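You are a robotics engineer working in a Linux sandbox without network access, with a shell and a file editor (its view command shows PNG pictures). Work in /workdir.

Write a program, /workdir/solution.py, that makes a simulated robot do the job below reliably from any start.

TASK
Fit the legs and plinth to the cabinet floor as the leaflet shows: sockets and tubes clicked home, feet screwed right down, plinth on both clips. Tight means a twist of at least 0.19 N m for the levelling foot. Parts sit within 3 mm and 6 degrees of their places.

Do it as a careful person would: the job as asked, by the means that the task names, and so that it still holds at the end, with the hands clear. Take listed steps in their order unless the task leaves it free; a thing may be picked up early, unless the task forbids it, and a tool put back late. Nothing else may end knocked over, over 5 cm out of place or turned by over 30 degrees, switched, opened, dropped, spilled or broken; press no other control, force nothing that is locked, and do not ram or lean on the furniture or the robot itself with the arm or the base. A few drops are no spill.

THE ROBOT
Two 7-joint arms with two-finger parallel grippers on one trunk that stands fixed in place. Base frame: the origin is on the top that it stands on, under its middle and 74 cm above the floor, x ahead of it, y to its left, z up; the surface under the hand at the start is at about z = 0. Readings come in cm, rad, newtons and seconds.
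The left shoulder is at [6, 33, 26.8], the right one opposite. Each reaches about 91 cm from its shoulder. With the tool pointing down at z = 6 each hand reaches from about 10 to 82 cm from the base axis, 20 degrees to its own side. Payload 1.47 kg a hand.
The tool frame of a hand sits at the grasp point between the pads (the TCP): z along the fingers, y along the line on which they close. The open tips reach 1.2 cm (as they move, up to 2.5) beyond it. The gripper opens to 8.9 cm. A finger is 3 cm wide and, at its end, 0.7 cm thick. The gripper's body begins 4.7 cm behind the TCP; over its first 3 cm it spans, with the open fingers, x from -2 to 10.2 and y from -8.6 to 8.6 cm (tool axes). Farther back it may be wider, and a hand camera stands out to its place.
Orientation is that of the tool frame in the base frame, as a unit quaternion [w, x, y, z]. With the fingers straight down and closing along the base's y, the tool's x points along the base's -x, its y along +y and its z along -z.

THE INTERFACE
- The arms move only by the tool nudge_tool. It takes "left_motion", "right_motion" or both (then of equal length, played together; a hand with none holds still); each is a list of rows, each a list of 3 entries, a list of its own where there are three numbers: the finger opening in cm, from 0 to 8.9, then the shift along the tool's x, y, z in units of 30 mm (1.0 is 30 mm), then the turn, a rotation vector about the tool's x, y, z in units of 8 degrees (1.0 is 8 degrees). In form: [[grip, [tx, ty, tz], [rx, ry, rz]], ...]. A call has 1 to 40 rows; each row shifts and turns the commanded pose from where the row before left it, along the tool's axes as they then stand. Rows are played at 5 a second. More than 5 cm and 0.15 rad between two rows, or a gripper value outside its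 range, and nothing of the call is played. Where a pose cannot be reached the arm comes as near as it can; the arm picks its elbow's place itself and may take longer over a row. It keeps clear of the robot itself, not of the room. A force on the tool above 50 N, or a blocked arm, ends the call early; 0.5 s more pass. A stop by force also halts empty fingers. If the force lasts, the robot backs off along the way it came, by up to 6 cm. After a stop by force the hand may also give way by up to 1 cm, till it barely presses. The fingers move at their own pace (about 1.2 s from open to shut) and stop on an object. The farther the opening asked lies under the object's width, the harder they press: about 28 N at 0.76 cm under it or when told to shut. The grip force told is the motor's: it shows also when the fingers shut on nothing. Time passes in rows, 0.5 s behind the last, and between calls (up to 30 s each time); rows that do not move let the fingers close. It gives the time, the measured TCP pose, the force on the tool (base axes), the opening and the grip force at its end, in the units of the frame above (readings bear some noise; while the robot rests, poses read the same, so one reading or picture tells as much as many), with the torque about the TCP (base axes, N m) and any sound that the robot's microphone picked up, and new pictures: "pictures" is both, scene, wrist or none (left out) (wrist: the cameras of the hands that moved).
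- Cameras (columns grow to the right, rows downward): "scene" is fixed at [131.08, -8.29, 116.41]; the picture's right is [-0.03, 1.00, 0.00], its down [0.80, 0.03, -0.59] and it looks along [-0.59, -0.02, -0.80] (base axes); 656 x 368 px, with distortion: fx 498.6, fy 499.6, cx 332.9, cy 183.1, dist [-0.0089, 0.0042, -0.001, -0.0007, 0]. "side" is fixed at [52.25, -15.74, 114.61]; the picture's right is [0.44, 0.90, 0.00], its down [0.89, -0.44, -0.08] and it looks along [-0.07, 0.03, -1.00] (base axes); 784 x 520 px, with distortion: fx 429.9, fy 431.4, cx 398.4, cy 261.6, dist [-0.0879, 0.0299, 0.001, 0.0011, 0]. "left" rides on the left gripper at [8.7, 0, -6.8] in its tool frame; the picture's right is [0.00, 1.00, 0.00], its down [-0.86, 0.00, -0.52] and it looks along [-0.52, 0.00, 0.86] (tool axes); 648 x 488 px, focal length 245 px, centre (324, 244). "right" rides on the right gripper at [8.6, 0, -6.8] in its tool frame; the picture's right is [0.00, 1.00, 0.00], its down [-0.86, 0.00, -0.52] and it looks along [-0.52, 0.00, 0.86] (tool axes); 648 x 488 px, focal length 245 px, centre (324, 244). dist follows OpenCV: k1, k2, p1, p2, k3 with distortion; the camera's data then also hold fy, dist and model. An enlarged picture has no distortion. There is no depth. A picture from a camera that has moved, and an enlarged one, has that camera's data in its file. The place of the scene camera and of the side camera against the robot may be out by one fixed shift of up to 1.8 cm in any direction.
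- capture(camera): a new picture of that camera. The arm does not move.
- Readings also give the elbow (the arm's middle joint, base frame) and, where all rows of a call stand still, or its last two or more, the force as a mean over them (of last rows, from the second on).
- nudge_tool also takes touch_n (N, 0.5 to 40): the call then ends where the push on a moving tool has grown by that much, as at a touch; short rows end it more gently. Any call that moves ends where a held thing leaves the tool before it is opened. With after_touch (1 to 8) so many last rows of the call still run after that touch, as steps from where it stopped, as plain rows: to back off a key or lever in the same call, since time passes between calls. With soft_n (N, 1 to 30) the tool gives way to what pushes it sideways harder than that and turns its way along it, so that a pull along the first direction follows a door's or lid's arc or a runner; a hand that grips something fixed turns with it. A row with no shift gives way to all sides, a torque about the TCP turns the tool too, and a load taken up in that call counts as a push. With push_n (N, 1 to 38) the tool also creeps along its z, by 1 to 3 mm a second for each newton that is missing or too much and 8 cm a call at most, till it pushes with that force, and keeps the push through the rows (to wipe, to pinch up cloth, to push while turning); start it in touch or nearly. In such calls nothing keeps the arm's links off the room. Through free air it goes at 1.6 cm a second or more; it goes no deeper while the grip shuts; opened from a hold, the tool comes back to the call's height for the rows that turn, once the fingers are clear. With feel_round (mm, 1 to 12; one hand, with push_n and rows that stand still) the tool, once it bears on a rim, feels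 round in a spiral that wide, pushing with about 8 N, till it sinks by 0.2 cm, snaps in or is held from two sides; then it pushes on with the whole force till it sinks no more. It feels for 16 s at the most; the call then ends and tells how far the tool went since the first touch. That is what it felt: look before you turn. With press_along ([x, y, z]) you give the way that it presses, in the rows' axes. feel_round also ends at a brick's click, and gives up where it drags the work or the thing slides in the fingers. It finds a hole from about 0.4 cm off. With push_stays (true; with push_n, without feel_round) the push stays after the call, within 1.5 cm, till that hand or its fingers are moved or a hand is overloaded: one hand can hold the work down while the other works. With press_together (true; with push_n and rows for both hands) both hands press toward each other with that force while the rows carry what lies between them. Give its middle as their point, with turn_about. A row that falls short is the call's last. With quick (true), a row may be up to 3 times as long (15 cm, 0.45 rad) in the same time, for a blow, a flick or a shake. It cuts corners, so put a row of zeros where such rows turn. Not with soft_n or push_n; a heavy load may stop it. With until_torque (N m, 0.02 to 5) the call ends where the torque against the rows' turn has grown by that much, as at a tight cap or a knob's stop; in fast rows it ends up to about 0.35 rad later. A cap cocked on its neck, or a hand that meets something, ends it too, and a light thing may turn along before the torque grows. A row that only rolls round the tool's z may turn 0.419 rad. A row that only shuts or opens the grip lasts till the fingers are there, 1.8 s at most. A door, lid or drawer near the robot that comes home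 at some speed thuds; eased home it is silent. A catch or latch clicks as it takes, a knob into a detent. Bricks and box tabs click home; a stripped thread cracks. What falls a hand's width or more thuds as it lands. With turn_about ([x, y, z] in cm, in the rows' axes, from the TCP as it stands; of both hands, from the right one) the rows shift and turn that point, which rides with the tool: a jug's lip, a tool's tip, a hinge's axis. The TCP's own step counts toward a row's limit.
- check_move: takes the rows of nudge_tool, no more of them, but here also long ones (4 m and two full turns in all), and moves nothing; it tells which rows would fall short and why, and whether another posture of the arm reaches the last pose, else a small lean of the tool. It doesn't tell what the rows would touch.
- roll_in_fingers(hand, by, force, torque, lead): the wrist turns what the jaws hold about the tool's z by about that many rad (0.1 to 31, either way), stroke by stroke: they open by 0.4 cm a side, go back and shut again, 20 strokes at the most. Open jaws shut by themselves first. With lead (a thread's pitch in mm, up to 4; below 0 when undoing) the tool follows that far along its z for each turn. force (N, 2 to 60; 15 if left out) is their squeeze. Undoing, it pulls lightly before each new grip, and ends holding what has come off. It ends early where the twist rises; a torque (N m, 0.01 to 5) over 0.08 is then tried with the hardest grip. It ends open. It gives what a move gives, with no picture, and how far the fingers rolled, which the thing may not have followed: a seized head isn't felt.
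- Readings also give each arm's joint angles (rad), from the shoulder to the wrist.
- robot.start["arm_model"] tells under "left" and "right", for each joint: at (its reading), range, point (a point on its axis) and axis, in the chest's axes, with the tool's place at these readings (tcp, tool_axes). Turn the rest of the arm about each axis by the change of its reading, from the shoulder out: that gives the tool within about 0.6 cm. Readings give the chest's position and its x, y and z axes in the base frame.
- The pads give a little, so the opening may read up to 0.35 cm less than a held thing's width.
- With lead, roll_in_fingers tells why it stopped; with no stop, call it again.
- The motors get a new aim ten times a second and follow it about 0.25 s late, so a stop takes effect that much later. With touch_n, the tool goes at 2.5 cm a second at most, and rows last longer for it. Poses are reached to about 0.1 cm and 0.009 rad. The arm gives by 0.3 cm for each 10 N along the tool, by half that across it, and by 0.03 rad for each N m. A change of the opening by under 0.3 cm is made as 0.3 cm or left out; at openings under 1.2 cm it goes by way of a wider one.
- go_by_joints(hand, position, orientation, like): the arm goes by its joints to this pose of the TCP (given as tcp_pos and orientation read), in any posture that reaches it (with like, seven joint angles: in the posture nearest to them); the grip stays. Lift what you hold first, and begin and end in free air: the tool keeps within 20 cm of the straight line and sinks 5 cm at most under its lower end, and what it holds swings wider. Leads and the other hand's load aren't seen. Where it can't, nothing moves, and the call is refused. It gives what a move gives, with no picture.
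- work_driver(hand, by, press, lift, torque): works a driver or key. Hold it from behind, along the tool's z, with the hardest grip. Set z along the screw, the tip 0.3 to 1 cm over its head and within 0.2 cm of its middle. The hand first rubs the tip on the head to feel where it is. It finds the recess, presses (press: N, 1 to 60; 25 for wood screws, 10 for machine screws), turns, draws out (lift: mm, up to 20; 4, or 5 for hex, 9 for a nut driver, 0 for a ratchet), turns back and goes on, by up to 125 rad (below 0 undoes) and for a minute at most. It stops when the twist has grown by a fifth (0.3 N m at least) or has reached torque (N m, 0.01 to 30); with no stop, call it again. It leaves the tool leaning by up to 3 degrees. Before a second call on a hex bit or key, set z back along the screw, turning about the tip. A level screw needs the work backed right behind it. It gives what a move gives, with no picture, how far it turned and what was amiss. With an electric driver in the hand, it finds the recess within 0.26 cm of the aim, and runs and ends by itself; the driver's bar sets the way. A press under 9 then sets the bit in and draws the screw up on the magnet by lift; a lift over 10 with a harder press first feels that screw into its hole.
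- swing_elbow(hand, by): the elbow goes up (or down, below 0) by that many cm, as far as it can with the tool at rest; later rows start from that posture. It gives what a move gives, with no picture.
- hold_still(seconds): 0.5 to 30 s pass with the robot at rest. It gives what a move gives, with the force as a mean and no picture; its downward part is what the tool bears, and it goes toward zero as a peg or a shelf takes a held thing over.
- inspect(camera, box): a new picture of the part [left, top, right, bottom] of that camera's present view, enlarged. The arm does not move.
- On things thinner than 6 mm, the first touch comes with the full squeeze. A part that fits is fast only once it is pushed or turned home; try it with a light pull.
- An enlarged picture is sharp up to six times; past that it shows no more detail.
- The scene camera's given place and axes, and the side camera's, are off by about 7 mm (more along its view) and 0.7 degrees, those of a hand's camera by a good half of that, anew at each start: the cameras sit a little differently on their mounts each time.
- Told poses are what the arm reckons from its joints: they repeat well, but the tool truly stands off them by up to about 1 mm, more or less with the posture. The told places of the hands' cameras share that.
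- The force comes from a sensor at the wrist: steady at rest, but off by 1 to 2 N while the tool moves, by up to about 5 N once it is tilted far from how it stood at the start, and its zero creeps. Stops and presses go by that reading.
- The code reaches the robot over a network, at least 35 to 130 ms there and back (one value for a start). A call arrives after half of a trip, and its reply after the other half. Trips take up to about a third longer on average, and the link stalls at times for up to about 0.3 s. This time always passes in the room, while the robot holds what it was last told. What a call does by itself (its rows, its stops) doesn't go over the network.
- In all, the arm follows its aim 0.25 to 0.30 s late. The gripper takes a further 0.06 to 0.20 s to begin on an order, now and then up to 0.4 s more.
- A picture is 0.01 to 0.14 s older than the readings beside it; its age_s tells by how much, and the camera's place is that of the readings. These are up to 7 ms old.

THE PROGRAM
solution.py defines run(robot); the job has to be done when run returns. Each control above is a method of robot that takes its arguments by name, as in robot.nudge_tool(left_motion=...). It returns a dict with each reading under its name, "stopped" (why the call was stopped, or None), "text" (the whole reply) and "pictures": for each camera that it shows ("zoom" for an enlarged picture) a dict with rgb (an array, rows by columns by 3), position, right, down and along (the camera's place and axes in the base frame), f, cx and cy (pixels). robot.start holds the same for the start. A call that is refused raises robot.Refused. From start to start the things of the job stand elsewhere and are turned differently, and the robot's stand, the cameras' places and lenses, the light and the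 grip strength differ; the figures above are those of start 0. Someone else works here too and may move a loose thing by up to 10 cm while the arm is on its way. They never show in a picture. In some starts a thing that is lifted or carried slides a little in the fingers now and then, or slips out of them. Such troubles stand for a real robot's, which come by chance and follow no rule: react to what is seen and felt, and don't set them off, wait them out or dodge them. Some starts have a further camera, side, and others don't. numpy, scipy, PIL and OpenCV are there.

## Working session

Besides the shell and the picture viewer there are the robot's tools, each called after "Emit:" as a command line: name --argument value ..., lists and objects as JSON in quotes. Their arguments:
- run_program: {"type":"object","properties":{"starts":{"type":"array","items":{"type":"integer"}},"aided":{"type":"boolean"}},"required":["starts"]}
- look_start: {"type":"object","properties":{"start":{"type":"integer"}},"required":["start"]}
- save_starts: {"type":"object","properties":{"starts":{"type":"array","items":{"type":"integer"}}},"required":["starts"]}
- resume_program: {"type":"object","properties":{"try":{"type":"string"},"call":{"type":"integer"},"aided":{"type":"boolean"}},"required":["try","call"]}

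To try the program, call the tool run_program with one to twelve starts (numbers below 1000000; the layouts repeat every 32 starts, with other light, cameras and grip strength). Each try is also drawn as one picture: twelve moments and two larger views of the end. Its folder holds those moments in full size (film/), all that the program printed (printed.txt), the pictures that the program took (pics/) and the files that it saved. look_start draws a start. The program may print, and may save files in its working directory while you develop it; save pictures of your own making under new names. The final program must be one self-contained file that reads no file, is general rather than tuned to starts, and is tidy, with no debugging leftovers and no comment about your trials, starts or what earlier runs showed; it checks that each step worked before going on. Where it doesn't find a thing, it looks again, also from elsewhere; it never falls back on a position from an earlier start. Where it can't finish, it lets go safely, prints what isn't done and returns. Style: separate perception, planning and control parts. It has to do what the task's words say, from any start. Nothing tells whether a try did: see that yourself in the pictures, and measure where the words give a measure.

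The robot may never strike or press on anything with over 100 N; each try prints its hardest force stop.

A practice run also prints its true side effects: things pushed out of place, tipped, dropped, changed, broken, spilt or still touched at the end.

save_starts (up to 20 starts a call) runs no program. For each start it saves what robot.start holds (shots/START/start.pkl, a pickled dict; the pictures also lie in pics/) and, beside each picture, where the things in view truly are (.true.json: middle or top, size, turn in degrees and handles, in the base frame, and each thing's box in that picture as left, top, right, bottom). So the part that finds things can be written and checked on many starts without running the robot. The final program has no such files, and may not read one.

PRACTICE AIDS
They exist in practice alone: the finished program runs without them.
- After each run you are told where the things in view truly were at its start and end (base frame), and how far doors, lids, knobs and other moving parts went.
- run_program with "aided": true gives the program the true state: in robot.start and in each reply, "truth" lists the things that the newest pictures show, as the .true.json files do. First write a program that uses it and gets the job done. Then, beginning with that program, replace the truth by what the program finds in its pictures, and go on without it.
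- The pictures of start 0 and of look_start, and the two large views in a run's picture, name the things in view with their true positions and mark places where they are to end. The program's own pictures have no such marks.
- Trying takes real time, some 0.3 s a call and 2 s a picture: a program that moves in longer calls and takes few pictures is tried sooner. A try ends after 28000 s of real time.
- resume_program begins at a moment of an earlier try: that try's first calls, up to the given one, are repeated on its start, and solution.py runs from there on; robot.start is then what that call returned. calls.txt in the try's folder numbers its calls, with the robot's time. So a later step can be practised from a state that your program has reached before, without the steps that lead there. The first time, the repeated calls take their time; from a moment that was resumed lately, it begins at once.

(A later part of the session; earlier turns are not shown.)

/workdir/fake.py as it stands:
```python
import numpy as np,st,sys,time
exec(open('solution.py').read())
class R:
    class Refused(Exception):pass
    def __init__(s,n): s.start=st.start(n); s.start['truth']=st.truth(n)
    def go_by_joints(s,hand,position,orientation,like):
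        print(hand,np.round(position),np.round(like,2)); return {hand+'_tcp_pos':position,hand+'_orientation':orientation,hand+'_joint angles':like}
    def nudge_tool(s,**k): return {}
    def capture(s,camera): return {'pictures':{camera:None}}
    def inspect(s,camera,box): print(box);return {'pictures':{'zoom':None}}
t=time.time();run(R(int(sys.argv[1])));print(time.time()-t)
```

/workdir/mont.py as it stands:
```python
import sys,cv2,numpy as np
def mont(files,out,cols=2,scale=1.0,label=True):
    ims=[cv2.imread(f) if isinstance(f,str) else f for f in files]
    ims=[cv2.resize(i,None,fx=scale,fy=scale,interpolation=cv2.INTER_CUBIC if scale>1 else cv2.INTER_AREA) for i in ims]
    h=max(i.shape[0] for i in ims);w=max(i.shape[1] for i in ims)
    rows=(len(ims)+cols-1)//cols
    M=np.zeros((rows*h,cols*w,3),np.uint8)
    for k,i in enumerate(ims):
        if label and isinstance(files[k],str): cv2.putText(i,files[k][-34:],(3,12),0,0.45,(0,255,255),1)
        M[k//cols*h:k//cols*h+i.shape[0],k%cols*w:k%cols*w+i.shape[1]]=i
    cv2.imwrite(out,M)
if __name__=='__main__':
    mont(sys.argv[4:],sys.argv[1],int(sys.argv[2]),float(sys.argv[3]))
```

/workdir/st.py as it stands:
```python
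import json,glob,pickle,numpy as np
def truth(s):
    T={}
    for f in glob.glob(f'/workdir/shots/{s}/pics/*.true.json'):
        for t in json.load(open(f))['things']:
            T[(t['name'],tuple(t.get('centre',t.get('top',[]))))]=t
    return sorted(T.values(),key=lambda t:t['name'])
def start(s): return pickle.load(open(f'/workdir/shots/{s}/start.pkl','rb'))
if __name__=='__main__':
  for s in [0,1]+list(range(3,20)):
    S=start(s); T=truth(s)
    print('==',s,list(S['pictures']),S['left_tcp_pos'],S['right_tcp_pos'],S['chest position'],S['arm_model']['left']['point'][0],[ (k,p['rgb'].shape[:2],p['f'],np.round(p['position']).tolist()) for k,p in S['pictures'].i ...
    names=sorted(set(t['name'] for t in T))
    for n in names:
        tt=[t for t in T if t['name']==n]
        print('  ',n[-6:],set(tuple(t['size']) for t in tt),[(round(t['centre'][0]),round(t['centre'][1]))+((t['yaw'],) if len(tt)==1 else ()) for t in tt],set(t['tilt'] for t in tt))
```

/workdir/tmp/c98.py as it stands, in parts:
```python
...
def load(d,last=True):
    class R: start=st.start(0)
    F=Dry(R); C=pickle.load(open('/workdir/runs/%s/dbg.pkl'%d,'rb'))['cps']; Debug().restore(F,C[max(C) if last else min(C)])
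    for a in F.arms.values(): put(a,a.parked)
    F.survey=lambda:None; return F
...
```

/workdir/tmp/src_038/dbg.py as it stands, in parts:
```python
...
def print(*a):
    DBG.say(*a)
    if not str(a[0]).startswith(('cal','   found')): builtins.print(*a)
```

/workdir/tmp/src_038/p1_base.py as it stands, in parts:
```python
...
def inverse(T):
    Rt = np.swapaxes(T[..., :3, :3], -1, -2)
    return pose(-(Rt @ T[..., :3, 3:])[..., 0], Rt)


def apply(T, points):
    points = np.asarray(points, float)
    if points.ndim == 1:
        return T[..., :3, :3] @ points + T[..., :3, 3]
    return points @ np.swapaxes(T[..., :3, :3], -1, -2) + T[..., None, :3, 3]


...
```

```bash
cd /workdir && cat src/p3b.py src/p4a.py
```

```text
BACK_OFF = 5.0              # from the grasp up to where the hand looks at the part
STEEPEST = rad(62)          # the most that the tool leans from pointing down


@dataclass
class Transfer:
    """How a thing is taken and where it is put."""
    merit: float
    hand: str
    grasp: np.ndarray       # the tool's pose in the thing's frame
    width: float
    opening: float
    target: np.ndarray


def tilt(tools):
    return np.pi - lean(tools)


def backed_off(tools, length=BACK_OFF):
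    """Tool poses drawn back along the steepest way that lies in the plane of the fingers."""
    closing = tools[..., :3, 1]
    return pose(length * unit(Z - closing[..., 2:] * closing)) @ tools


def look_alikes(shape, poses, step=15):
    """These poses of a shape and those, turned about its axis, that serve as well."""
    spins = turn(Z, rad(np.arange(0, 360, 360 / shape.symmetry if shape.symmetry else step)))
    return (np.reshape(poses, (-1, 1, 4, 4)) @ spins).reshape(-1, 4, 4)


def nearest_alike(thing, target):
    """The pose that serves as the target and takes the least turning of the thing."""
    alikes = look_alikes(thing.shape, target, step=0.5)
    return alikes[np.argmax(np.einsum("nij,ij->n", alikes[:, :3, :3], thing.pose[:3, :3]))]


@lru_cache(maxsize=None)
def grasps_of(shape, hold):
    """The width of a pinch, the tool poses in the shape's frame that make it and touch nothing else,
    and for each how much of the pads' width has hold of the thing (0 to 1)."""
    piece = shape.pieces[hold.piece]
    width, root = 2 * piece.half[:2].min(), piece.centre * (1, 1, 0)
    spins = [spin for spin in range(0, 360, 10 if piece.round else 90)
             if 2 * piece.half[1 - spin // 90 % 2] < width + 0.01]
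    pitches = [pitch for pitch in np.arange(-180, 180, 7.5) if hold.pitches[0] <= pitch <= hold.pitches[1]]
    spin, pitch, _ = rad(grid(spins, pitches, [0])).T
    grasps = (pose(root + hold.height * Z) @ turn(Z, spin) @ DOWN @ turn(Y, pitch)
              @ pose([hold.aside, 0, hold.depth - tip_reach(width)]))
    balls = carry(grasps, hand_balls(width))
    gaps = [other.depth(balls[..., :3]) - balls[..., 3] + 0.2 * (other is piece) for other in shape.pieces]
    axis = apply(inverse(grasps), root + np.outer(spaced(*piece.z, 0.05), Z))
    pinched = np.mean((np.abs(axis[..., 0]) < 1.5) & (axis[..., 2] < tip_reach(width) - 0.1), axis=1)
    firmness = np.minimum(pinched * max(piece.half[2] / 1.5, 1), 1)
    good = (np.min(gaps, axis=(0, 2)) > 0.15) & (firmness > 0.3)
    if hold in BY_THE_PIN:      # the fingers have to close along the way that the pin swings
        good &= grasps[:, :3, 0] @ unit(root) >= 0.5
    return width, grasps[good], firmness[good]


def room_to_take(space, tools, width):
    """For each tool pose: the posture, the clearance on the way in, and the opening that gives it."""
    joints, room = space.check(np.stack([tools, backed_off(tools)]), PALM_BALLS)
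    room, opening = room.min(axis=0), np.zeros(len(tools))
    good = np.flatnonzero(room > 0)
    if len(good):
        way_in, slacks = np.stack([tools[good], backed_off(tools[good], 3.5)]), np.array([1.0, 0.5, 0.25])
        rooms = [np.minimum(clearance(carry(way_in, hand_balls(width + 2 * slack)), space.things).min(axis=0), slack)
                 for slack in slacks]
        shut = clearance(carry(tools[good], hand_balls(width)), [])
        room[good] = np.minimum.reduce([room[good], np.max(rooms, axis=0), shut])
        opening[good] = width + 2 * slacks[np.argmax(rooms, axis=0)]
    return joints[0], room, opening


def room_to_put(space, tools, width, stroke):
    """For each tool pose: the posture, and the clearance on the way down by `stroke` and out again."""
    joints, room = space.check(raised(tools[:, None], np.array([0, stroke / 2, stroke])), hand_balls(width + 0.8))
    return joints[:, 0], room.min(axis=1)


def worth(room):
    return np.where(room > 0.12, np.minimum(room, 0.45) + 0.2 * np.minimum(room, 1), -np.inf)


def plan_put(space, joints, held, width, targets, stroke):
    """Of the target poses for a thing in the hand, the one that is easiest to put it in, or None."""
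    tools = targets @ inverse(held)
    ends, room = room_to_put(space, tools, width, stroke)
    merits = worth(room + 0.1) - 0.2 * tilt(tools) - 0.1 * np.abs(ends - joints).max(axis=1)
    return targets[merits.argmax()] if np.isfinite(merits.max()) else None


def plan_transfer(spaces, thing, targets, stroke, holds=None):
    """The best way for either hand to bring the thing to one of the target poses, or None."""
    shape, best, ideal = thing.shape, Transfer(-1e9, *[None] * 5), 1.5 * worth(PLENTY)
    start = thing.pose
    for hold, (hand, space) in itertools.product(holds or shape.holds, spaces.items()):
        width, grasps, firmness = grasps_of(shape, hold)
        tilts = np.arccos(np.clip(-grasps[:, :3, 2] @ targets[:, 2, :3].T, -1, 1))
        put_costs = np.where(tilts < STEEPEST, 0.12 * (tilts + tilts ** 2), np.inf)
        put_costs += 0.1 * np.maximum(grasps[:, :3, 0] @ targets[:, 2, :3].T, 0)    # a camera on top sees less
        costs = 0.3 * (1 - firmness) + 0.15 * tilt(start @ grasps) ** 2 + 0.3 * np.abs(grasps[:, :3, 1] @ start[2, :3])
        bounds = np.where(tilt(start @ grasps) < STEEPEST, ideal - costs - put_costs.min(axis=1), -np.inf)
        for batch in np.array_split(np.argsort(-bounds), 16):
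            batch = batch[bounds[batch] > best.merit + 0.04]
            if not len(batch):
                break
            postures, rooms, openings = room_to_take(space, start @ grasps[batch], width)
            ease = worth(rooms) - np.maximum(np.abs(postures[:, 0]) - 1.7, 0)       # the mast bars the way backward
            hopes = bounds[batch] - worth(PLENTY) + ease
            for n in np.argsort(-hopes)[:8]:
                allowed = np.flatnonzero(np.isfinite(put_costs[batch[n]]))
                if hopes[n] > best.merit + 0.02:
                    ends, room = room_to_put(space, targets[allowed] @ grasps[batch[n]], width, stroke)
                    merits = (ease[n] + 0.5 * worth(room) - costs[batch[n]] - put_costs[batch[n], allowed]
                              - 0.01 * np.abs(ends - postures[n]).sum(axis=1))
                    if merits.max() > best.merit:
                        best = Transfer(merits.max(), hand, grasps[batch[n]], width, openings[n],
                                        targets[allowed[merits.argmax()]])
                        best.dbg = (hold, "%.2f %.2f" % (rooms[n], room[merits.argmax()]))  #DBG
    return best if best.hand else None


def way_inland(space, panel, joints, goal, hand):
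    """For a load taken near the table's front edge: a posture to pass, well over the table, if there is one."""
    ends = np.vstack([joints, space.kinematics.solve(goal[None])[0]])
    start, end = apply(inverse(panel), space.kinematics.frames(ends)[-1][:, :3, 3])
    if start[1] > -4 or abs(end[0] - start[0]) < 12:
        return []
    spots = apply(panel, grid([0.75 * start[0] + 0.25 * end[0]], [0], max(start[2], end[2]) + np.array([0, 4])))
    turned = space.kinematics.frames(0.65 * ends[0] + 0.35 * ends[1])[-1][:3, :3]
    postures, room = space.check(pose(spots, turned), hand)
    between = np.abs(postures - ends.mean(axis=0)) < np.ptp(ends, axis=0) / 2 + 0.8
    return postures[(room > 1.2) & between.all(axis=1)][:1]


def plinth_lane(place, start, target):
    """The poses that the plinth passes on its way from its rack round the legs to beside its place, or back."""
    lane = list(place @ pose([(-33, -9, 0), (-30, 2.5, 0), (0, 2.5, 0)]))
    nearest = np.argmin(distance(np.array(lane), start))
    if distance(target, place) < 8:
        return lane[nearest:]
    return lane[nearest::-1] * bool(distance(start, target) > 5) + [target]


def free_spots(panel, things, near):
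    """A few places, on the panel or beside it, where a part can be set down: roomy ones near a point first."""
    beside = [grid([-24, -28, 24, 28, 32], np.arange(-3, 25, 3), [0]), grid(np.arange(-21, 22, 3), [23, 27], [0])]
    spots = apply(panel, np.vstack([grid([0], [-1.5], [PANEL_TOP]), *beside]))
    room = np.min([thing.depth(spots + 2.5 * Z) for thing in things if thing.shape is not PANEL], axis=0)
    merit = np.where(room > 6.5, np.minimum(room, 11) - 0.08 * np.linalg.norm(spots - near, axis=1), -np.inf)
    chosen = []
    while len(chosen) < 4 and np.isfinite(merit).any():
        chosen.append(spots[merit.argmax()])
        merit[np.linalg.norm(spots - chosen[-1], axis=1) < 12] = -np.inf
    return chosen


def resting_poses(shape, rest, spot):
    """For each of twelve headings, the poses in which a shape can lie at a spot with this lean."""
    return pose(spot) @ turn(Z, rad(np.arange(0, 360, 30)))[:, None] @ look_alikes(shape, shape.lying(rest), 10)


def plan_staging(spaces, thing, spots, serves):
    """A transfer that sets the thing down in the open, upright if possible, in a pose that `serves`; or None."""
    shape, choices = thing.shape, filter(None, (thing.shape.holds, thing.shape.makeshifts))
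    for holds, rest, spot in itertools.product(choices, shape.rests + shape.tips, spots):
        headings = resting_poses(shape, rest, spot + 0.8 * Z * (rest in shape.tips))
        if rest == UPRIGHT and shape.symmetry != 1:
            headings = headings[None, :, 0]
        transfer = plan_transfer(spaces, thing, np.vstack(headings), BACK_OFF, holds)
        if transfer and not serves(Thing(shape, transfer.target)):
            headings = [poses for poses in headings if serves(Thing(shape, poses[0]))]
            transfer = headings and plan_transfer(spaces, thing, np.vstack(headings), BACK_OFF, holds)
        if transfer:
            return transfer
    return None


def plan_shove(space, panel, thing, length=6.0):
    """The tool poses before and after a push with shut fingers that brings a thing into the open; or None."""
    def shifted(way, by):
        return Thing(thing.shape, pose(by * way[:3, 0]) @ thing.pose)

    def openness(way):
        skin = apply(shifted(way, length).pose, thing.shape.skin)
        to_edge = apply(inverse(panel), skin)[:, 1] - TABLE_EDGE - 4
        return np.minimum(np.min([to_edge] + [other.depth(skin) for other in space.things], axis=0), 4).mean()

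    ways = turn(Z, np.arctan2(thing.pose[1, 2], thing.pose[0, 2]) + rad(np.arange(0, 360, 15)))
    hands = (turn(Z, rad([90, 270, 0, 180])) @ DOWN @ turn(Y, rad([0, 25, -25]))[:, None]).reshape(-1, 4, 4)
    for way in sorted(ways, key=openness, reverse=True)[:16]:
        if any(overlap(shifted(way, by), other) > 0.3 for by in spaced(1, length + 1, 2) for other in space.things):
            continue
        behind = thing.centre + way[:3, 0] * (((thing.corners - thing.centre) @ way[:3, 0]).min() - 2.2)
        tips = grid(behind[:1], behind[1:2], thing.corners[:, 2].min() + np.array([0.7, 1.2, 2.2]))
        starts = (pose(tips)[:, None] @ way @ hands @ pose(-tip_reach(0) * Z)).reshape(-1, 4, 4)
        stroke = np.stack([raised(starts, BACK_OFF), starts, pose((length + 1) * way[:3, 0]) @ starts])
        room = np.vstack([space.check(stroke, hand_balls(0))[1], clearance(carry(stroke[:2], hand_balls(0)), [thing])])
        if len(good := np.flatnonzero(room.min(axis=0) > 0.25)):
            return tuple(stroke[1:, good[0]])
    return None


# ======================================================================================
# Control
# ======================================================================================

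STILL = [0.0, 0.0, 0.0]
PARKING = {"left": pose([28, 52, 36]) @ turn(Z, rad(220)) @ DOWN,
           "right": pose([38, -42, 38]) @ turn(Z, rad(165)) @ DOWN}


class Arm:
    """One arm with its gripper and camera. `readings` is shared with the other arm."""

    def __init__(self, robot, hand, readings):
        self.robot, self.hand, self.readings = robot, hand, readings
        self.kinematics = Kinematics(readings["arm_model"][hand], np.array(readings["chest position"]))
        self.parked = self.kinematics.solve(PARKING[hand][None])[0][0]
        self.first_view = View(readings["pictures"][hand], None, self.gap, None)
        self.camera = Camera(inverse(self.tool) @ self.first_view.told)
        self.asked_gap, self.clicks = FULL_OPEN, 0
        self.knocked = False    # whether the load has met something since it was taken
        self.barred = []        # postures that the arm could not get to
        self.load, self.held, self.width = None, None, 0.0     # the thing held, its pose in the tool frame, its width

    @property
    def tool(self):
        quaternion = np.roll(self.readings[f"{self.hand}_orientation"], -1)
        return pose(self.readings[f"{self.hand}_tcp_pos"], Rotation.from_quat(quaternion).as_matrix())

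    @property
    def joints(self):
        return np.array(self.readings[f"{self.hand}_joint angles"])

    @property
    def gap(self):
        return round(float(np.clip(self.readings[f"{self.hand}_finger_gap"], 0, FULL_OPEN)), 1)

    def outline(self):
        """The balls round the hand and what it holds, in the tool frame."""
        load = [as_balls(apply(self.held, self.load.shape.skin))] if self.load else []
        return np.vstack(load + [hand_balls(self.gap)])

    def body(self, joints):
        """The balls round the whole arm in a posture."""
        hand = np.vstack([(0, -4, 0, 3), (0, 4, 0, 3), knuckle_balls(FULL_OPEN), PALM_BALLS[-10:]])
        return np.vstack([*self.kinematics.balls(joints), carry(self.kinematics.frames(joints)[-1], hand)])

    def call(self, control, **arguments):
        try:
            reply = getattr(self.robot, control)(**arguments)
        except self.robot.Refused as refusal:
            DBG.say('   > REFUSED', control, refusal)  #DBG
            raise Refusal(f"the robot refused {control}: {refusal}") from refusal
        self.readings.update(reply)
        self.clicks += reply["text"].count("snap")
        DBG.call(self, control, arguments, reply)  #DBG
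        if self.load:
            self.load.pose = self.tool @ self.held
            if self.gap < self.width - 0.55:
                name, self.load = self.load.shape.name, None
                raise Setback(f"the {name} has left the fingers")
        return reply

    def play(self, rows, **options):
        return self.call("nudge_tool", **{f"{self.hand}_motion": rows}, **options)

    def is_at(self, goal, within):
        return distance(self.tool, goal) < within and np.linalg.norm(rotation_between(self.tool, goal)) < within / 5

    def rows_to(self, goal, step):
        """Rows of at most `step` cm that lead straight to a tool pose."""
        shift, spin = apply(inverse(self.tool), goal[:3, 3]), rotation_between(self.tool, goal)
        count = min(int(max(np.linalg.norm(shift) / step, np.linalg.norm(spin) / 0.1)) + 1, 40)
        return [[self.asked_gap, (Rotation.from_rotvec(-spin * n / count).apply(shift) / count / 3).tolist(),
                 (np.degrees(spin) / count / 8).tolist()] for n in range(count)]

    def move(self, goal, step=2.0, touch=None):
        """Go straight to a tool pose. With `touch`, stop at that force and tell whether it was met."""
        for _ in range(3):
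            stopped = self.play(self.rows_to(goal, step), **({"touch_n": touch} if touch else {}))["stopped"]
            if "left the tool" in (stopped or ""):      # the fingers still hold it, or only came off a rim
                self.wait(0.5)
                stopped = None
            if stopped and touch:
                return True
            if self.is_at(goal, 0.6):
                return False
            if stopped:
                raise Setback(f"the {self.hand} hand fell short of its goal ({stopped})")
        raise Refusal(f"the {self.hand} hand cannot get to its goal")

    def settle(self, goal):
        """Go straight to a tool pose, and correct what the arm falls short of it."""
        for _ in range(3):
            if not self.is_at(goal, 0.04):
                self.move(goal)

    def swing(self, joints, splits=5):
        """Go to a posture by the joints. A swing that the robot refuses is made in halves, a short one straight."""
        goal = self.kinematics.frames(joints)[-1]
        try:
            reply = self.call("go_by_joints", hand=self.hand, position=goal[:3, 3].tolist(), like=joints.tolist(),
                              orientation=np.roll(Rotation.from_matrix(goal[:3, :3]).as_quat(), 1).tolist())
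        except Refusal:
            if np.abs(joints - self.joints).max() < 0.25:
                return self.move(goal)
            if not splits:
                raise
            self.swing((self.joints + joints) / 2, splits - 1)
            return self.swing(joints, splits - 1)
        if not self.is_at(goal, 1.0):
            self.wait(1.0)
            if not (splits and "left the tool" in (reply["stopped"] or "")):
                raise Setback(f"the {self.hand} arm stopped on its way ({reply['stopped']})")
            self.swing(joints, splits - 1)

    def wait(self, seconds):
        self.call("hold_still", seconds=seconds)

    def set_gap(self, gap):
        gap = float(min(gap, FULL_OPEN))
        if abs(gap - self.asked_gap) > 0.05:
            detour = [gap + (0.7 if gap < 5 else -0.7)] if abs(gap - self.asked_gap) < 0.35 else []
            self.asked_gap = gap
            self.play([[opening, STILL, STILL] for opening in detour + [gap]])

    def grasp(self, thing, held, width):
        self.set_gap(max(width - 1.0, 0) if width > 2.5 else 0)
        if not -0.5 < self.gap - width < 0.25:
            raise Setback(f"the fingers shut to {self.gap} cm on the {thing.shape.name}")
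        self.load, self.held, self.width, self.knocked = thing, held, width, False

    def release(self):
        self.load = None
        self.set_gap(self.width + 0.8)

    def push(self, force, **options):
        """Push straight down with this force; gives the robot's report."""
        down = (-self.tool[2, :3]).tolist()
        return self.play([[self.asked_gap, STILL, STILL]] * 12, push_n=force, press_along=down, **options)["text"]

    def roll(self, angle, **options):
        count = int(abs(angle) / 0.4) + 1
        return self.play([[self.asked_gap, STILL, [0.0, 0.0, float(np.degrees(angle)) / count / 8]]] * count, **options)

    def look(self, other, points=None):
        """A view from the hand's camera, enlarged round the points if some are given."""
        if points is None:
            picture = self.call("capture", camera=self.hand)["pictures"][self.hand]
        else:
            lens, local = self.first_view, apply(inverse(self.tool @ self.camera.told @ self.camera.error), points)
            pixels = local[:, :2] / np.maximum(local[:, 2:], 1) * lens.focal + lens.middle
            box = np.r_[np.clip(pixels.min(axis=0) - 25, 0, lens.size - 60),
                        np.clip(pixels.max(axis=0) + 25, 60, lens.size)]
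            picture = self.call("inspect", camera=self.hand, box=box.astype(int).tolist())["pictures"]["zoom"]
        arms = np.vstack([other.body(other.joints), self.kinematics.balls(self.joints)[0]])
        return DBG.view(View(picture, self.camera, self.gap, arms), self, picture)  #DBG
        return View(picture, self.camera, self.gap, arms)
```

```bash
cd /workdir && cat src/p3a.py && cat tmp/drops.py && cat tmp/fake.py | head -80
```

```text
# ======================================================================================
# Planning
# ======================================================================================

class Kinematics:
    """One arm: joints that turn about z and y by turns. Planned postures keep the elbow up."""

    def __init__(self, model, chest):
        points, axes = np.array(model["point"]) + chest, unit(np.array(model["axis"], float))
        self.low, self.high = np.array(model["range"]).T
        T, origins, signs = np.eye(4), [], []
        for point, axis, reading in zip(points, axes, model["at"]):
            origins.append(apply(T, point))
            signs.append(np.sign((T[:3, :3] @ axis).sum()))
            T = T @ pose(point) @ turn(axis, -reading) @ pose(-point)
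        tool = T @ pose(np.array(model["tcp"]) + chest, np.array(model["tool_axes"]).T)
        self.signs, self.shoulder = np.array(signs), origins[1]
        self.upper_arm, self.forearm = origins[3] - origins[1], origins[5] - origins[3]
        self.hand, self.tool_turn = tool[:3, 3] - origins[5], turn(Z, heading(tool))

    def frames(self, joints):
        """The poses of the upper arm, the forearm, the wrist and the tool."""
        q = np.moveaxis(np.asarray(joints) * self.signs, -1, 0)
        upper = pose(self.shoulder) @ turn(Z, q[0]) @ turn(Y, q[1])
        fore = upper @ turn(Z, q[2]) @ pose(self.upper_arm) @ turn(Y, q[3])
        wrist = fore @ pose(self.forearm) @ turn(Z, q[4]) @ turn(Y, q[5])
        return upper, fore, wrist, wrist @ pose(self.hand) @ turn(Z, q[6]) @ self.tool_turn

    def solve(self, tools, spare=0.075):
        """Joint angles for a stack of tool poses, and which of them leave the joints `spare` rad of travel."""
        a, b = np.linalg.norm(self.upper_arm), np.linalg.norm(self.forearm)
        bend_a, bend_b = (np.arctan2(v[0], v[2]) for v in (self.upper_arm, self.forearm))
        wanted = tools @ self.tool_turn.T
        wrist = tools[:, :3, 3] - self.hand[2] * tools[:, :3, 2] - self.shoulder
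        for _ in range(14):
            out, span = np.hypot(wrist[:, 0], wrist[:, 1]), np.linalg.norm(wrist, axis=1)
            elbow = np.arccos(np.clip((span ** 2 - a * a - b * b) / (2 * a * b), -1, 1))
            q1 = np.arctan2(wrist[:, 1], wrist[:, 0])
            q2 = np.arctan2(out, wrist[:, 2]) - np.arctan2(b * np.sin(elbow), a + b * np.cos(elbow)) - bend_a
            q4 = elbow + bend_a - bend_b
            fore = turn(Z, q1) @ turn(Y, q2 + q4)
            rest = np.swapaxes(fore, 1, 2) @ wanted
            q5, q6 = np.arctan2(rest[:, 1, 2], rest[:, 0, 2]), lean(rest)
            miss = tools[:, :3, 3] - self.shoulder - apply(fore @ turn(Z, q5) @ turn(Y, q6), self.hand) - wrist
            wrist = wrist + 0.8 * miss
        q7 = np.arctan2(rest[:, 2, 1], -rest[:, 2, 0])
        joints = np.column_stack([q1, q2, 0 * q1, q4, q5, q6, q7]) * self.signs
        within = np.all((joints > self.low + spare) & (joints < self.high - spare), axis=1)
        return joints, within & (np.linalg.norm(miss, axis=1) < 0.1) & (np.minimum(elbow, q6) > 0.17 + 2 * spare)

    def balls(self, joints):
        """The balls round the upper arm, the forearm and the wrist."""
        return [carry(T, b) for T, b in zip(self.frames(joints), (UPPER_ARM_BALLS, FOREARM_BALLS, WRIST_BALLS))]


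PLENTY = 1.5        # clearances above this are not told apart
ARMS_APART = 8.2    # the robot keeps its arms this far from each other
OFF_COLUMN = 14.3   # and the middle of a palm this far from the axis of its arm's column


def clearance(balls, things):
    """The least gap between sets of balls (..., n, 4) and the things or the table, which counts fourfold."""
    flat = balls.reshape(-1, 4)
    gaps = np.minimum(4 * (flat[:, 2] - flat[:, 3]), PLENTY)
    for thing in things:
        offset = flat[:, :3] - thing.centre
        near = np.flatnonzero(np.einsum("ij,ij->i", offset, offset) < (thing.shape.reach + PLENTY + flat[:, 3]) ** 2)
        if len(near):
            gaps[near] = np.minimum(gaps[near], thing.depth(flat[near, :3]) - flat[near, 3])
    return gaps.reshape(balls.shape[:-1]).min(axis=-1)


def ball_gap(a, b):
    apart = np.linalg.norm(a[..., :, None, :3] - b[..., None, :, :3], axis=-1)
    return (apart - a[..., :, None, 3] - b[..., None, :, 3]).min(axis=(-1, -2))


class Space:
    """The room that one arm has among the given things and the other arm; `barred` postures are no goals."""

    def __init__(self, kinematics, things, other_arm, barred=()):
        self.kinematics, self.things, self.other_arm, self.barred = kinematics, things, other_arm, barred

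    def room_at(self, joints, hand, tools=None):
        """The clearance of the arm and of the balls `hand` (in the tool frame) in these postures."""
        upper, fore, wrist = self.kinematics.balls(joints)
        tools = self.kinematics.frames(joints)[-1] if tools is None else tools
        solid = [thing for thing in self.things if thing.shape is not EASEL]
        rooms = clearance(np.hstack([upper, fore, wrist]), solid), clearance(carry(tools, hand), self.things)
        bulk = np.concatenate([wrist, carry(tools, hand[::-4])], axis=1)
        apart = ball_gap(np.concatenate([upper, fore, bulk], axis=1), self.other_arm) - ARMS_APART
        palms = apply(tools, -7 * Z) - self.kinematics.shoulder
        folded = np.linalg.norm(np.maximum(palms, (-np.inf, -np.inf, 0)), axis=1) - OFF_COLUMN
        return np.minimum.reduce([*rooms, apart, folded, ball_gap(bulk, upper)])

    def check(self, tools, hand):
        """Joint angles and clearance for tool poses of any array shape; out of reach is -PLENTY."""
        flat = tools.reshape(-1, 4, 4)
        joints, reachable = self.kinematics.solve(flat)
        room = np.full(len(flat), -PLENTY)
        if reachable.any():
            room[reachable] = self.room_at(joints[reachable], hand, flat[reachable])
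        for posture in self.barred:
            room[np.all(np.abs(joints - posture) < (0.15,) * 6 + (0.8,), axis=1)] = -PLENTY
        return joints.reshape(tools.shape[:-2] + (7,)), room.reshape(tools.shape[:-2])

    def swing_is_clear(self, start, goal, hand, margin):
        """Whether the arm can go straight by its joints; near its ends it may be as tight as they are."""
        count = int(np.abs(goal - start).max() / 0.05) + 8
        path = np.linspace(start, goal, count)
        room = self.room_at(path, hand)
        tools = self.kinematics.frames(path)[-1]
        corners, heights = apply(tools, 5 * np.eye(3)), (carry(tools, hand) @ (0, 0, 1, -1)).min(axis=1)
        gone = [np.linalg.norm(corners - corners[end], axis=2).max(axis=1) for end in (0, -1)]
        needed = np.minimum(room[0] + 0.12 * gone[0], room[-1] + 0.12 * gone[1]) - 0.15
        return np.all(room >= np.minimum(needed, margin)) and heights.min() > min(heights[0], heights[-1], 6) - 0.5

    def stopovers(self, start, goal, hand, margin):
        """Clear postures that a way between two others may pass: above them, and out over the table."""
        ends = np.array([start, goal])
        tools = self.kinematics.frames(ends)[-1]
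        lifted = raised(tools[:, None], np.array([4, 8, 13, 19, 26]))
        drawn_back = tools[:, None] @ pose(np.outer([-6, -14], Z))
        spots = grid([32, 42], np.sign(self.kinematics.shoulder[1]) * np.array([0, 20]), [30])
        outward = pose(spots, tools[:, None, :3, :3])
        postures, reachable = self.kinematics.solve(np.hstack([lifted, drawn_back, outward]).reshape(-1, 4, 4))
        folded = np.vstack([ends - (0, back, 0, 0, 0, 0, 0) for back in (0.25, 0.5)])
        postures = np.vstack([postures[reachable], folded[folded[:, 1] > -1.3]])
        return postures[self.room_at(postures, hand) > min(margin, self.room_at(ends, hand).min())]

    def ways_out(self, start, goal, hand, margin):
        """Postures that can be reached from a tight one in short steps: a random tree that grows toward the goal."""
        rng, tree = np.random.default_rng(0), start[None]
        for _ in range(250 if self.room_at(tree, hand + (0, 0, 0, 4))[0] < 0 else 0):
            aim = start + rng.uniform(0, 0.6) * (goal - start) + rng.normal(0, 0.4, 7) * (1, 1, 0, 1, 1, 1, 1)
            near = tree[np.linalg.norm(tree - aim, axis=1).argmin()]
            step, possible = self.kinematics.solve(self.kinematics.frames(near + 0.25 * unit(aim - near))[-1][None])
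            if (len(tree) < 40 and possible[0] and self.room_at(step, hand)[0] > margin
                    and self.swing_is_clear(near, step[0], hand, margin)):
                tree = np.vstack([tree, step])
        return tree[1:]

    def route(self, start, goal, hand):
        """Postures to pass on the shortest clear way from start to goal, or None."""
        if self.swing_is_clear(start, goal, hand, 1.2):
            return [goal]
        for margin, cornered in ((1.2, False), (0.5, False), (0.5, True), (0.1, True)):
            nodes = np.vstack([start, goal, self.stopovers(start, goal, hand, margin)])
            if cornered:
                nodes = np.vstack([nodes, *(self.ways_out(*ends, hand, margin) for ends in (nodes[:2], nodes[1::-1]))])
            steps = np.abs(nodes[:, None] - nodes)
            lengths = 0.5 + steps.max(axis=2) + 0.2 * steps.sum(axis=2)
            clear = lru_cache(maxsize=None)(lambda a, b: self.swing_is_clear(nodes[a], nodes[b], hand, margin))
            while (onward := dijkstra(lengths, indices=1, return_predecessors=True)[1])[0] >= 0:
                way = [0]
                while way[-1] != 1 and clear(way[-1], onward[way[-1]]):
                    way.append(onward[way[-1]])
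                if way[-1] == 1:
                    return list(nodes[way[1:]])
                lengths[way[-1], onward[way[-1]]] = lengths[onward[way[-1]], way[-1]] = 0
        return None


def viewpoints(space, camera, joints, target, count, span=42.0, aside=0, slants=(12, 20, 28)):
    """Up to `count` postures from which the camera sees the target from well spread directions.

    With `aside`, the camera looks that many degrees to the left and right of the target by turns.
    """
    choices = np.arange(0, 360, 20), slants, [0, -40, 40, -80, 80, 180], np.unique([-aside, aside])
    around, slant, roll, pan = (rad(angles).ravel() for angles in np.meshgrid(*choices))
    eyes = (pose(target) @ turn(Z, around) @ turn(Y, slant) @ pose(span * Z) @ turn(Z, roll - np.pi / 2)
            @ turn(Y, pan) @ turn(X, np.pi - rad(10)))
    postures, room = space.check(eyes @ inverse(camera), hand_balls(FULL_OPEN))
    hidden = np.any([hidden_by(thing, eyes[:, :3, 3], target + Z, 0.6) for thing in space.things], axis=0)
    merit = np.where(room > 1.2, -0.05 * np.abs(roll) - 0.6 * hidden, -np.inf)
    chosen, sights = [], eyes[:, :3, 3] / span
    spread = 0.3 * slant - 0.05 * np.abs(postures - joints).max(axis=1)
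    while len(chosen) < count and np.isfinite(merit).any():
        chosen.append(np.argmax(merit + spread + np.sign(pan) * (-1) ** (len(chosen) // 2)))
        merit[chosen[-1]] = -np.inf
        spread = np.linalg.norm(sights[:, None] - sights[chosen], axis=2).min(axis=1)
    tours = [postures[list(order)] for order in itertools.permutations(chosen)]
    return list(min(tours, key=lambda t: np.abs(np.diff(np.vstack([joints, t]), axis=0)).max(axis=1, initial=0).sum()))


def nearest_posture(space, joints, tools, hand):
    """Of these tool poses, the index and posture of a clear one that takes little movement; or None."""
    postures, room = space.check(np.stack([tools, raised(tools, -2.0)]), hand)
    wound_up = np.maximum(np.abs(postures[0, :, 6]) - 2.4, 0)
    effort = np.abs(postures[0] - joints).sum(axis=1) - 4 * room[0] + 10 * wound_up
    effort[(room[0] < 0.1) | (room[1] <= -PLENTY)] = np.inf
    return (effort.argmin(), postures[0, effort.argmin()]) if np.isfinite(effort).any() else None
exec(open('/workdir/dev.py').read())
S=st.start(0); K={h:Kinematics(S['arm_model'][h],np.array(S['chest position'])) for h in HANDS}
num=lambda s:np.array(s.split(),float); n=0
for f in sorted(glob.glob('runs/0[23]*/dbg.txt')):
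    if int(f[5:8])<24: continue
    L=open(f).read().split('\n')
    if any('SABOTAGE' in l for l in L): continue
    n+=1
    if not any('has left' in l for l in L): continue
    try: D=pickle.load(open(f[:-3]+'pkl','rb')); Pn=D['end']['panels']['right']
    except Exception: continue
    for i,l in enumerate(L):
        m=re.search(r'take (\w+) \[(.*?)\] (left|right)',l)
        if m: take=m; t0=l.split()[1]
        if ' pre #' in l: t0=l.split()[1]
        if 'has left' in l and take[1] in sys.argv[1:]:
            d=re.search(r'DEV \[.*?\] \[(.*?)\]',L[i-1]); at=apply(inverse(Pn),K[take[3]].frames(num(d[1]))[-1][:3,3]).round() if d else '-'
            print(f[5:-8],take[1],'from',apply(inverse(Pn),num(take[2])).round(),'at',at,int(l.split()[1][1:])-int(t0[1:]),'s',[x for x in L[i:i+12] if 'world' in x][0].split('missing')[1].split('views')[0] if any('world' in x for x in L[i:i+12]) else '')
print(n,'runs')
# kinematic dry run of the whole control flow from a logged first checkpoint: fake.py RUN...
exec(open('/workdir/dev.py').read())
exec(open('src/dbg.py').read()); P=builtins.print
from multiprocessing import Pool
class Quiet:
    def __getattr__(s,k): return lambda *a,**kw:None
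DBG=Quiet(); OUT=[]
def print(*a): OUT.append(' '.join(map(str,a)))
def put(s,q,T=None):
    T=s.kinematics.frames(q)[-1] if T is None else T
    s.readings.update({s.hand+'_joint angles':q,s.hand+'_tcp_pos':T[:3,3],s.hand+'_orientation':np.roll(Rotation.from_matrix(T[:3,:3]).as_quat(),1)})
    if s.load: s.load.pose=s.tool@s.held
def move(s,goal,step=2,touch=None):
    q,ok=s.kinematics.solve(goal[None],spare=-0.03)
    if not ok[0]: OUT.append('unreach %s %s'%(s.hand,goal[:3,3].round()))
    put(s,q[0],goal); return False
def set_gap(s,g): s.asked_gap=g; s.readings[s.hand+'_finger_gap']=g
def grasp(s,t,h,w): set_gap(s,w); s.load,s.held,s.width=t,h,w
Arm.swing=put; Arm.move=move; Arm.set_gap=set_gap; Arm.grasp=grasp; Arm.look=lambda *a:1
def fit_resting(t,v,*a): return t,0.8*bool(len(v))
fit_seated=fit_edges=fit_resting
def fit_held(t,*a): return t,.8
def has_gone(*a): return False
def tell_ends(t,v,o): return [t.pose,t.pose],np.ones((len(v),2))
class Dry(Fitter):
    def click_home(s,t): a,T=s.go_over(t,2.8); a.move(raised(T,2))
    def screw_down(s,t): a,T=s.go_over(t,6.6); a.move(raised(T,2))
    def find_again(s,t):
        if t.shape is CLIP and .1<lean(t.pose)<1: t.pose=pose([*t.centre[:2],apply(t.pose,CLIP.vertices)[:,2].min()])@turn(Z,heading(t.pose))@CLIP.lying(UPRIGHT)
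    def stage(s,t,serves):
        r=Fitter.stage(s,t,serves)
        if r: OUT.append('staged '+t.shape.name)
        return r
    def tour(s,arm,target,count,*a,**k):
        v=Fitter.tour(s,arm,target,count,*a,**k)
        if len(v)<count: OUT.append('few views %s %s %d'%(arm.hand,target.round(),len(v)))
        return v
def world(d):
    class R: start=st.start(0)
    F=Dry(R); C=pickle.load(open('/workdir/runs/%s/dbg.pkl'%d,'rb'))['cps']; Debug().restore(F,C[min(C)])
    for a in F.arms.values(): put(a,a.parked)
    if not F.of(EASEL): l=F.of(LEAFLET)[0]; F.things.append(Thing(EASEL,pose(l.pose[:3,3]*(1,1,0))@turn(Z,heading(l.pose))))
    F.survey=lambda:None; return F
def one(d):
    OUT.clear(); t=time.time(); F=world(d)
    if F.missing: return
    try: F.work()
    except Setback as e: OUT.append('FAIL %s'%e)
    P(d,'%.0fs'%(time.time()-t),' | '.join(OUT[:9]),flush=True)
if __name__=='__main__':
    with Pool(2) as p: p.map(one,sys.argv[1:],1)
```

```bash
cd /workdir && grep -n "TABLE_EDGE\|BENCH\|BEYOND\|PLENTY" src/p1_base.py src/p2*.py | head -20; cat src/dbg.py | cut -c1-260
```

```text
src/p1_base.py:319:TABLE_EDGE = -20
src/p1_base.py:320:BENCH = (-66, -26), (62, 62)
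src/p1_base.py:321:BEYOND = Shape("room", (Prism((-90, -62), (-70, 70), (0, 100)),))


import pickle, os, sys, time, builtins
class Debug:
    def __init__(s): s.n=0; s.views=[]; s.fits=[]; s.t=0; s.truth=None; s.f=None; s.notes=[]; s.tiles=[]
    def say(s,*a):
        if s.f is None: s.f=open('dbg.txt','w')
        builtins.print('%d t%.0f'%(s.n,s.t),*a,file=s.f,flush=True)
    def call(s,arm,control,k,r):
        s.n+=1; s.t=r.get('t',s.t)
        if s.t>2100 and not hasattr(s,'late'): s.late=1; raise DeadEnd('DEBUG time limit')
        if r.get('truth'): s.truth=r['truth']
        if control in('capture','inspect'): return
        ex=[l for l in r['text'].split('\n') if not l.startswith(('left_','right_','left j','right j','t:','chest','stopped','stops so far'))]
        if ex or (r['stopped'] and not('touch_n' in k and 'as much as was asked' in r['stopped'])): s.say('   >',control,(r['stopped'] or '').split('; the commanded')[0].split('hand): ')[-1][:200],' | '.join(ex)[:300])
        if control=='go_by_joints' and np.abs(arm.joints-k['like']).max()>.35: s.say('   > DEV',np.round(k['like'],2),arm.joints)
    def view(s,v,arm,P):
        v.index=len(s.views); s.views.append(dict(P={k:x for k,x in P.items() if k!='rgb'},jpg=cv2.imencode('.jpg',P['rgb'],[cv2.IMWRITE_JPEG_QUALITY,97,cv2.IMWRITE_JPEG_SAMPLING_FACTOR,cv2.IMWRITE_JPEG_SAMPLING_FACTOR_444])[1],hand=arm.hand,gap=v.gap,arms=v.a
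    def pack(s,T): return [(t.shape.name,t.pose.copy()) for t in T]
    def near(s,t):
        c=[x for x in s.truth or [] if t.shape.name in x['name'].replace('plinth clip','clip') and 'centre' in x]
        if not c: return ''
        x=min(c,key=lambda x:np.linalg.norm(x['centre']-t.centre)); return 'true%s tilt %s'%((x['centre']-t.centre).round(2),x['tilt'])
    def fit(s,tag,v,a,b,share,others,tool=None,quiet=False):
        R=np.eye(3) if tool is None else tool[:3,:3]
        s.fits.append(dict(tag=tag,view=v.index,a=s.pack([a])[0],b=s.pack([b])[0],share=share,others=s.pack(others)))
        quiet or s.say(' ',tag,'#%d'%(len(s.fits)-1),'%.2f'%share,((b.centre-a.centre)@R).round(2),np.degrees(a.pose[:3,:3]@rotation_between(a.pose,b.pose)@R).round(1),s.near(b))
    def search(s,F,views,middle): s.notes.append(dict(call=s.n,views=[v.index for v in views],middle=middle,things=s.pack(F.things),missing=[m.name for m in F.missing]))
    def world(s,F): s.say('world',len(F.loose()),'missing',[m.name for m in F.missing],'views',len(s.views))
    def state(s,F):
        return dict(things=s.pack(F.things),panels=F.panels,studied=[i for i,t in enumerate(F.things) if t in F.studied],missing=[m.name for m in F.missing],placed={(k[0].name,k[1]):F.things.index(t) for k,t in F.placed.items()},to_do=[(a.name,b) for a,b in F.
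    def checkpoint(s,F):
        s.say('CHECKPOINT',F.to_do[0][0].name); s.__dict__.setdefault('cps',{})[s.n]=pickle.loads(pickle.dumps(s.state(F)))
    def prepare(s,robot,r):
        if r['t']>5: r['pictures']={h:robot.capture(camera=h)['pictures'][h] for h in HANDS}
    def resume(s,F):
        if F.arms['left'].readings['t']<5: return
        d,n=open('/workdir/tmp/resume.txt').read().split(); st=pickle.load(open('/workdir/runs/%s/dbg.pkl'%d,'rb'))['cps'][int(n)]; s.n=int(n)+2
        s.restore(F,st); F.survey=lambda:None
    def restore(s,F,st):
        SH={x.name:x for x in globals().values() if isinstance(x,Shape)}
        F.things=[Thing(SH[a],b) for a,b in st['things']]; F.panels=st['panels']; F.studied=[F.things[i] for i in st.get('studied',[])]; F.missing=[SH[m] for m in st['missing']]
        F.placed={(SH[k[0]],k[1]):F.things[i] for k,i in st['placed'].items()}; F.to_do=[(SH[a],b) for a,b in st['to_do']]
        for h,a in F.arms.items(): vars(a.camera).update(st['cams'][h]); a.asked_gap=st['gaps'][h]
    def maybe_drop(s,arm,q):
        p=float(open('/workdir/tmp/drop.txt').read()); rng=np.random.default_rng(int(s.t*1000))
        if not(arm.load and arm.load.shape in SMALL) or np.abs(q-arm.joints).max()<.15 or rng.random()>p: return
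        arm.swing(arm.joints+rng.uniform(.15,.95)*(q-arm.joints)); s.say('SABOTAGE',arm.load.shape.name,arm.load.centre.round(1))
        arm.play([[min(arm.width+2,8.9),STILL,STILL],[min(arm.width+2,8.9),STILL,STILL],[arm.asked_gap,STILL,STILL]])
    def end(s,F):
        import resource; s.say('END',resource.getrusage(0).ru_maxrss//1000,'MB'); pickle.dump(dict(views=s.views,fits=s.fits,notes=s.notes,cps=s.__dict__.get('cps',{}),end=s.state(F)),open('dbg.pkl','wb'))
DBG=Debug()
def print(*a):
    DBG.say(*a)
    if not str(a[0]).startswith(('cal','   found')): builtins.print(*a)
```

```bash
cd /workdir && cat > tmp/edge.py <<'EOF'
exec(open('/workdir/dev.py').read())
seen={}
for f in sorted(glob.glob('runs/0[23]*/dbg.pkl')):
    s=int(f.split('start')[1].split('/')[0])%32
    if int(f[5:8])<27: continue
    seen.setdefault(s,[]).append(f)
for s in sorted(seen):
    for f in seen[s][::-1]:
        D=pickle.load(open(f,'rb'))
        if not D['cps']: continue
        C=D['cps'][min(D['cps'])]
        if len(C['to_do'])<15 or C['missing']: continue
        Pn=C['panels']['right']
        o=[(n,apply(inverse(Pn),T[:3,3])[:2].round().astype(int).tolist()) for n,T in C['things'] if n in('socket','tube','foot','clip')]
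        print(s,f[5:-8],' '.join('%s%s'%(n[0],p) for n,p in o if p[1]<-8).replace(', ',','))
        break
EOF
python3 tmp/edge.py; python3 tmp/drops.py socket tube foot clip
```

```text
0 038_start128 t[-31,-15] c[21,-11] t[-19,-17]
1 038_start129 t[-37,-11] t[-26,-13] c[44,-12]
2 038_start130 t[-32,-10] t[-20,-11]
3 031_start67 c[35,-14] c[21,-14] t[-21,-12]
4 038_start132 t[-37,-11] t[-20,-11]
5 030_start69 t[-33,-20] c[21,-16] t[-26,-15]
6 038_start134 t[-34,-11] c[21,-13] t[-20,-9] c[36,-9] t[-29,-17]
7 038_start135 t[-17,-20] c[28,-14]
8 031_start72 f[-29,-14] t[-18,-18] c[21,-14] t[-23,-9] t[-42,-17]
9 038_start137 c[36,-20] t[-33,-12] c[25,-13] t[-24,-21]
10 038_start138 t[-22,-9] t[-30,-13] c[32,-14] c[39,-10]
11 034_start107 c[25,-16] c[45,-11] t[-23,-15] t[-22,-9] t[-19,-9]
12 038_start140 t[-31,-13] c[24,-11] t[-26,-13] t[-8,-18]
13 038_start141 c[22,-10] c[38,-14] t[-23,-16] t[-36,-17]
14 027_start14 t[-26,-15] c[22,-14] c[42,-14] t[-20,-20]
15 031_start47 t[-29,-11] c[45,-13] c[25,-10] t[-33,-12]
19 027_start19 t[-26,-13] c[24,-10] t[-23,-18] t[-30,-20]
20 032_start20 c[40,-10] c[27,-12] t[-20,-18] t[-28,-12]
21 032_start21 t[-17,-17] c[39,-16] c[26,-10] t[-37,-12]
22 032_start22 t[-28,-10] c[37,-11] c[21,-13] t[-17,-21]
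23 032_start23 t[-19,-10] t[-32,-17] t[-26,-13] c[23,-14] c[34,-13] t[-20,-15]
24 032_start24 t[-36,-14] c[24,-11] c[38,-11] t[-18,-13]
25 032_start25 t[-22,-17] c[44,-9] c[24,-11] t[-30,-12]
26 032_start26 f[-34,-14] c[23,-14] t[-26,-17]
27 032_start27 t[-28,-14] c[20,-14] c[34,-11]
28 032_start28 t[-26,-17] t[-20,-12] c[24,-16] c[36,-9]
29 032_start29 t[-31,-14] c[41,-11] c[22,-9] t[-17,-17] s[33,-12]
024_start10 clip from [ 31. -14.   2.] at - 8 s  [] 
024_start17 socket from [37.  8.  2.] at - 10 s  [] 
024_start17 tube from [-28.  -6.   2.] at - 7 s  [] 
024_start19 clip from [ 23. -11.   2.] at - 8 s  [] 
024_start9 tube from [-24. -16.   2.] at - 7 s  [] 
025_start7 tube from [-25. -12.   2.] at - 6 s 
027_start1 clip from [35. -7.  2.] at - 7 s  [] 
028_start7 foot from [-34.  17.   2.] at - 8 s  [] 
028_start7 foot from [-24.   9.   2.] at - 9 s  [] 
029_start42 clip from [ 40. -10.   2.] at - 8 s  [] 
031_start67 socket from [38. 15.  2.] at - 8 s  [] 
031_start72 socket from [23. 10.  2.] at - 11 s  [] 
031_start72 tube from [24. -0.  2.] at - 7 s  [] 
038_start128 tube from [-35. -18.   2.] at [-32. -17.   8.] 7 s  ['tube'] 
038_start137 tube from [-33. -17.   2.] at - 9 s  [] 
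038_start138 foot from [-24.  17.   2.] at - 7 s  [] 
70 runs
```

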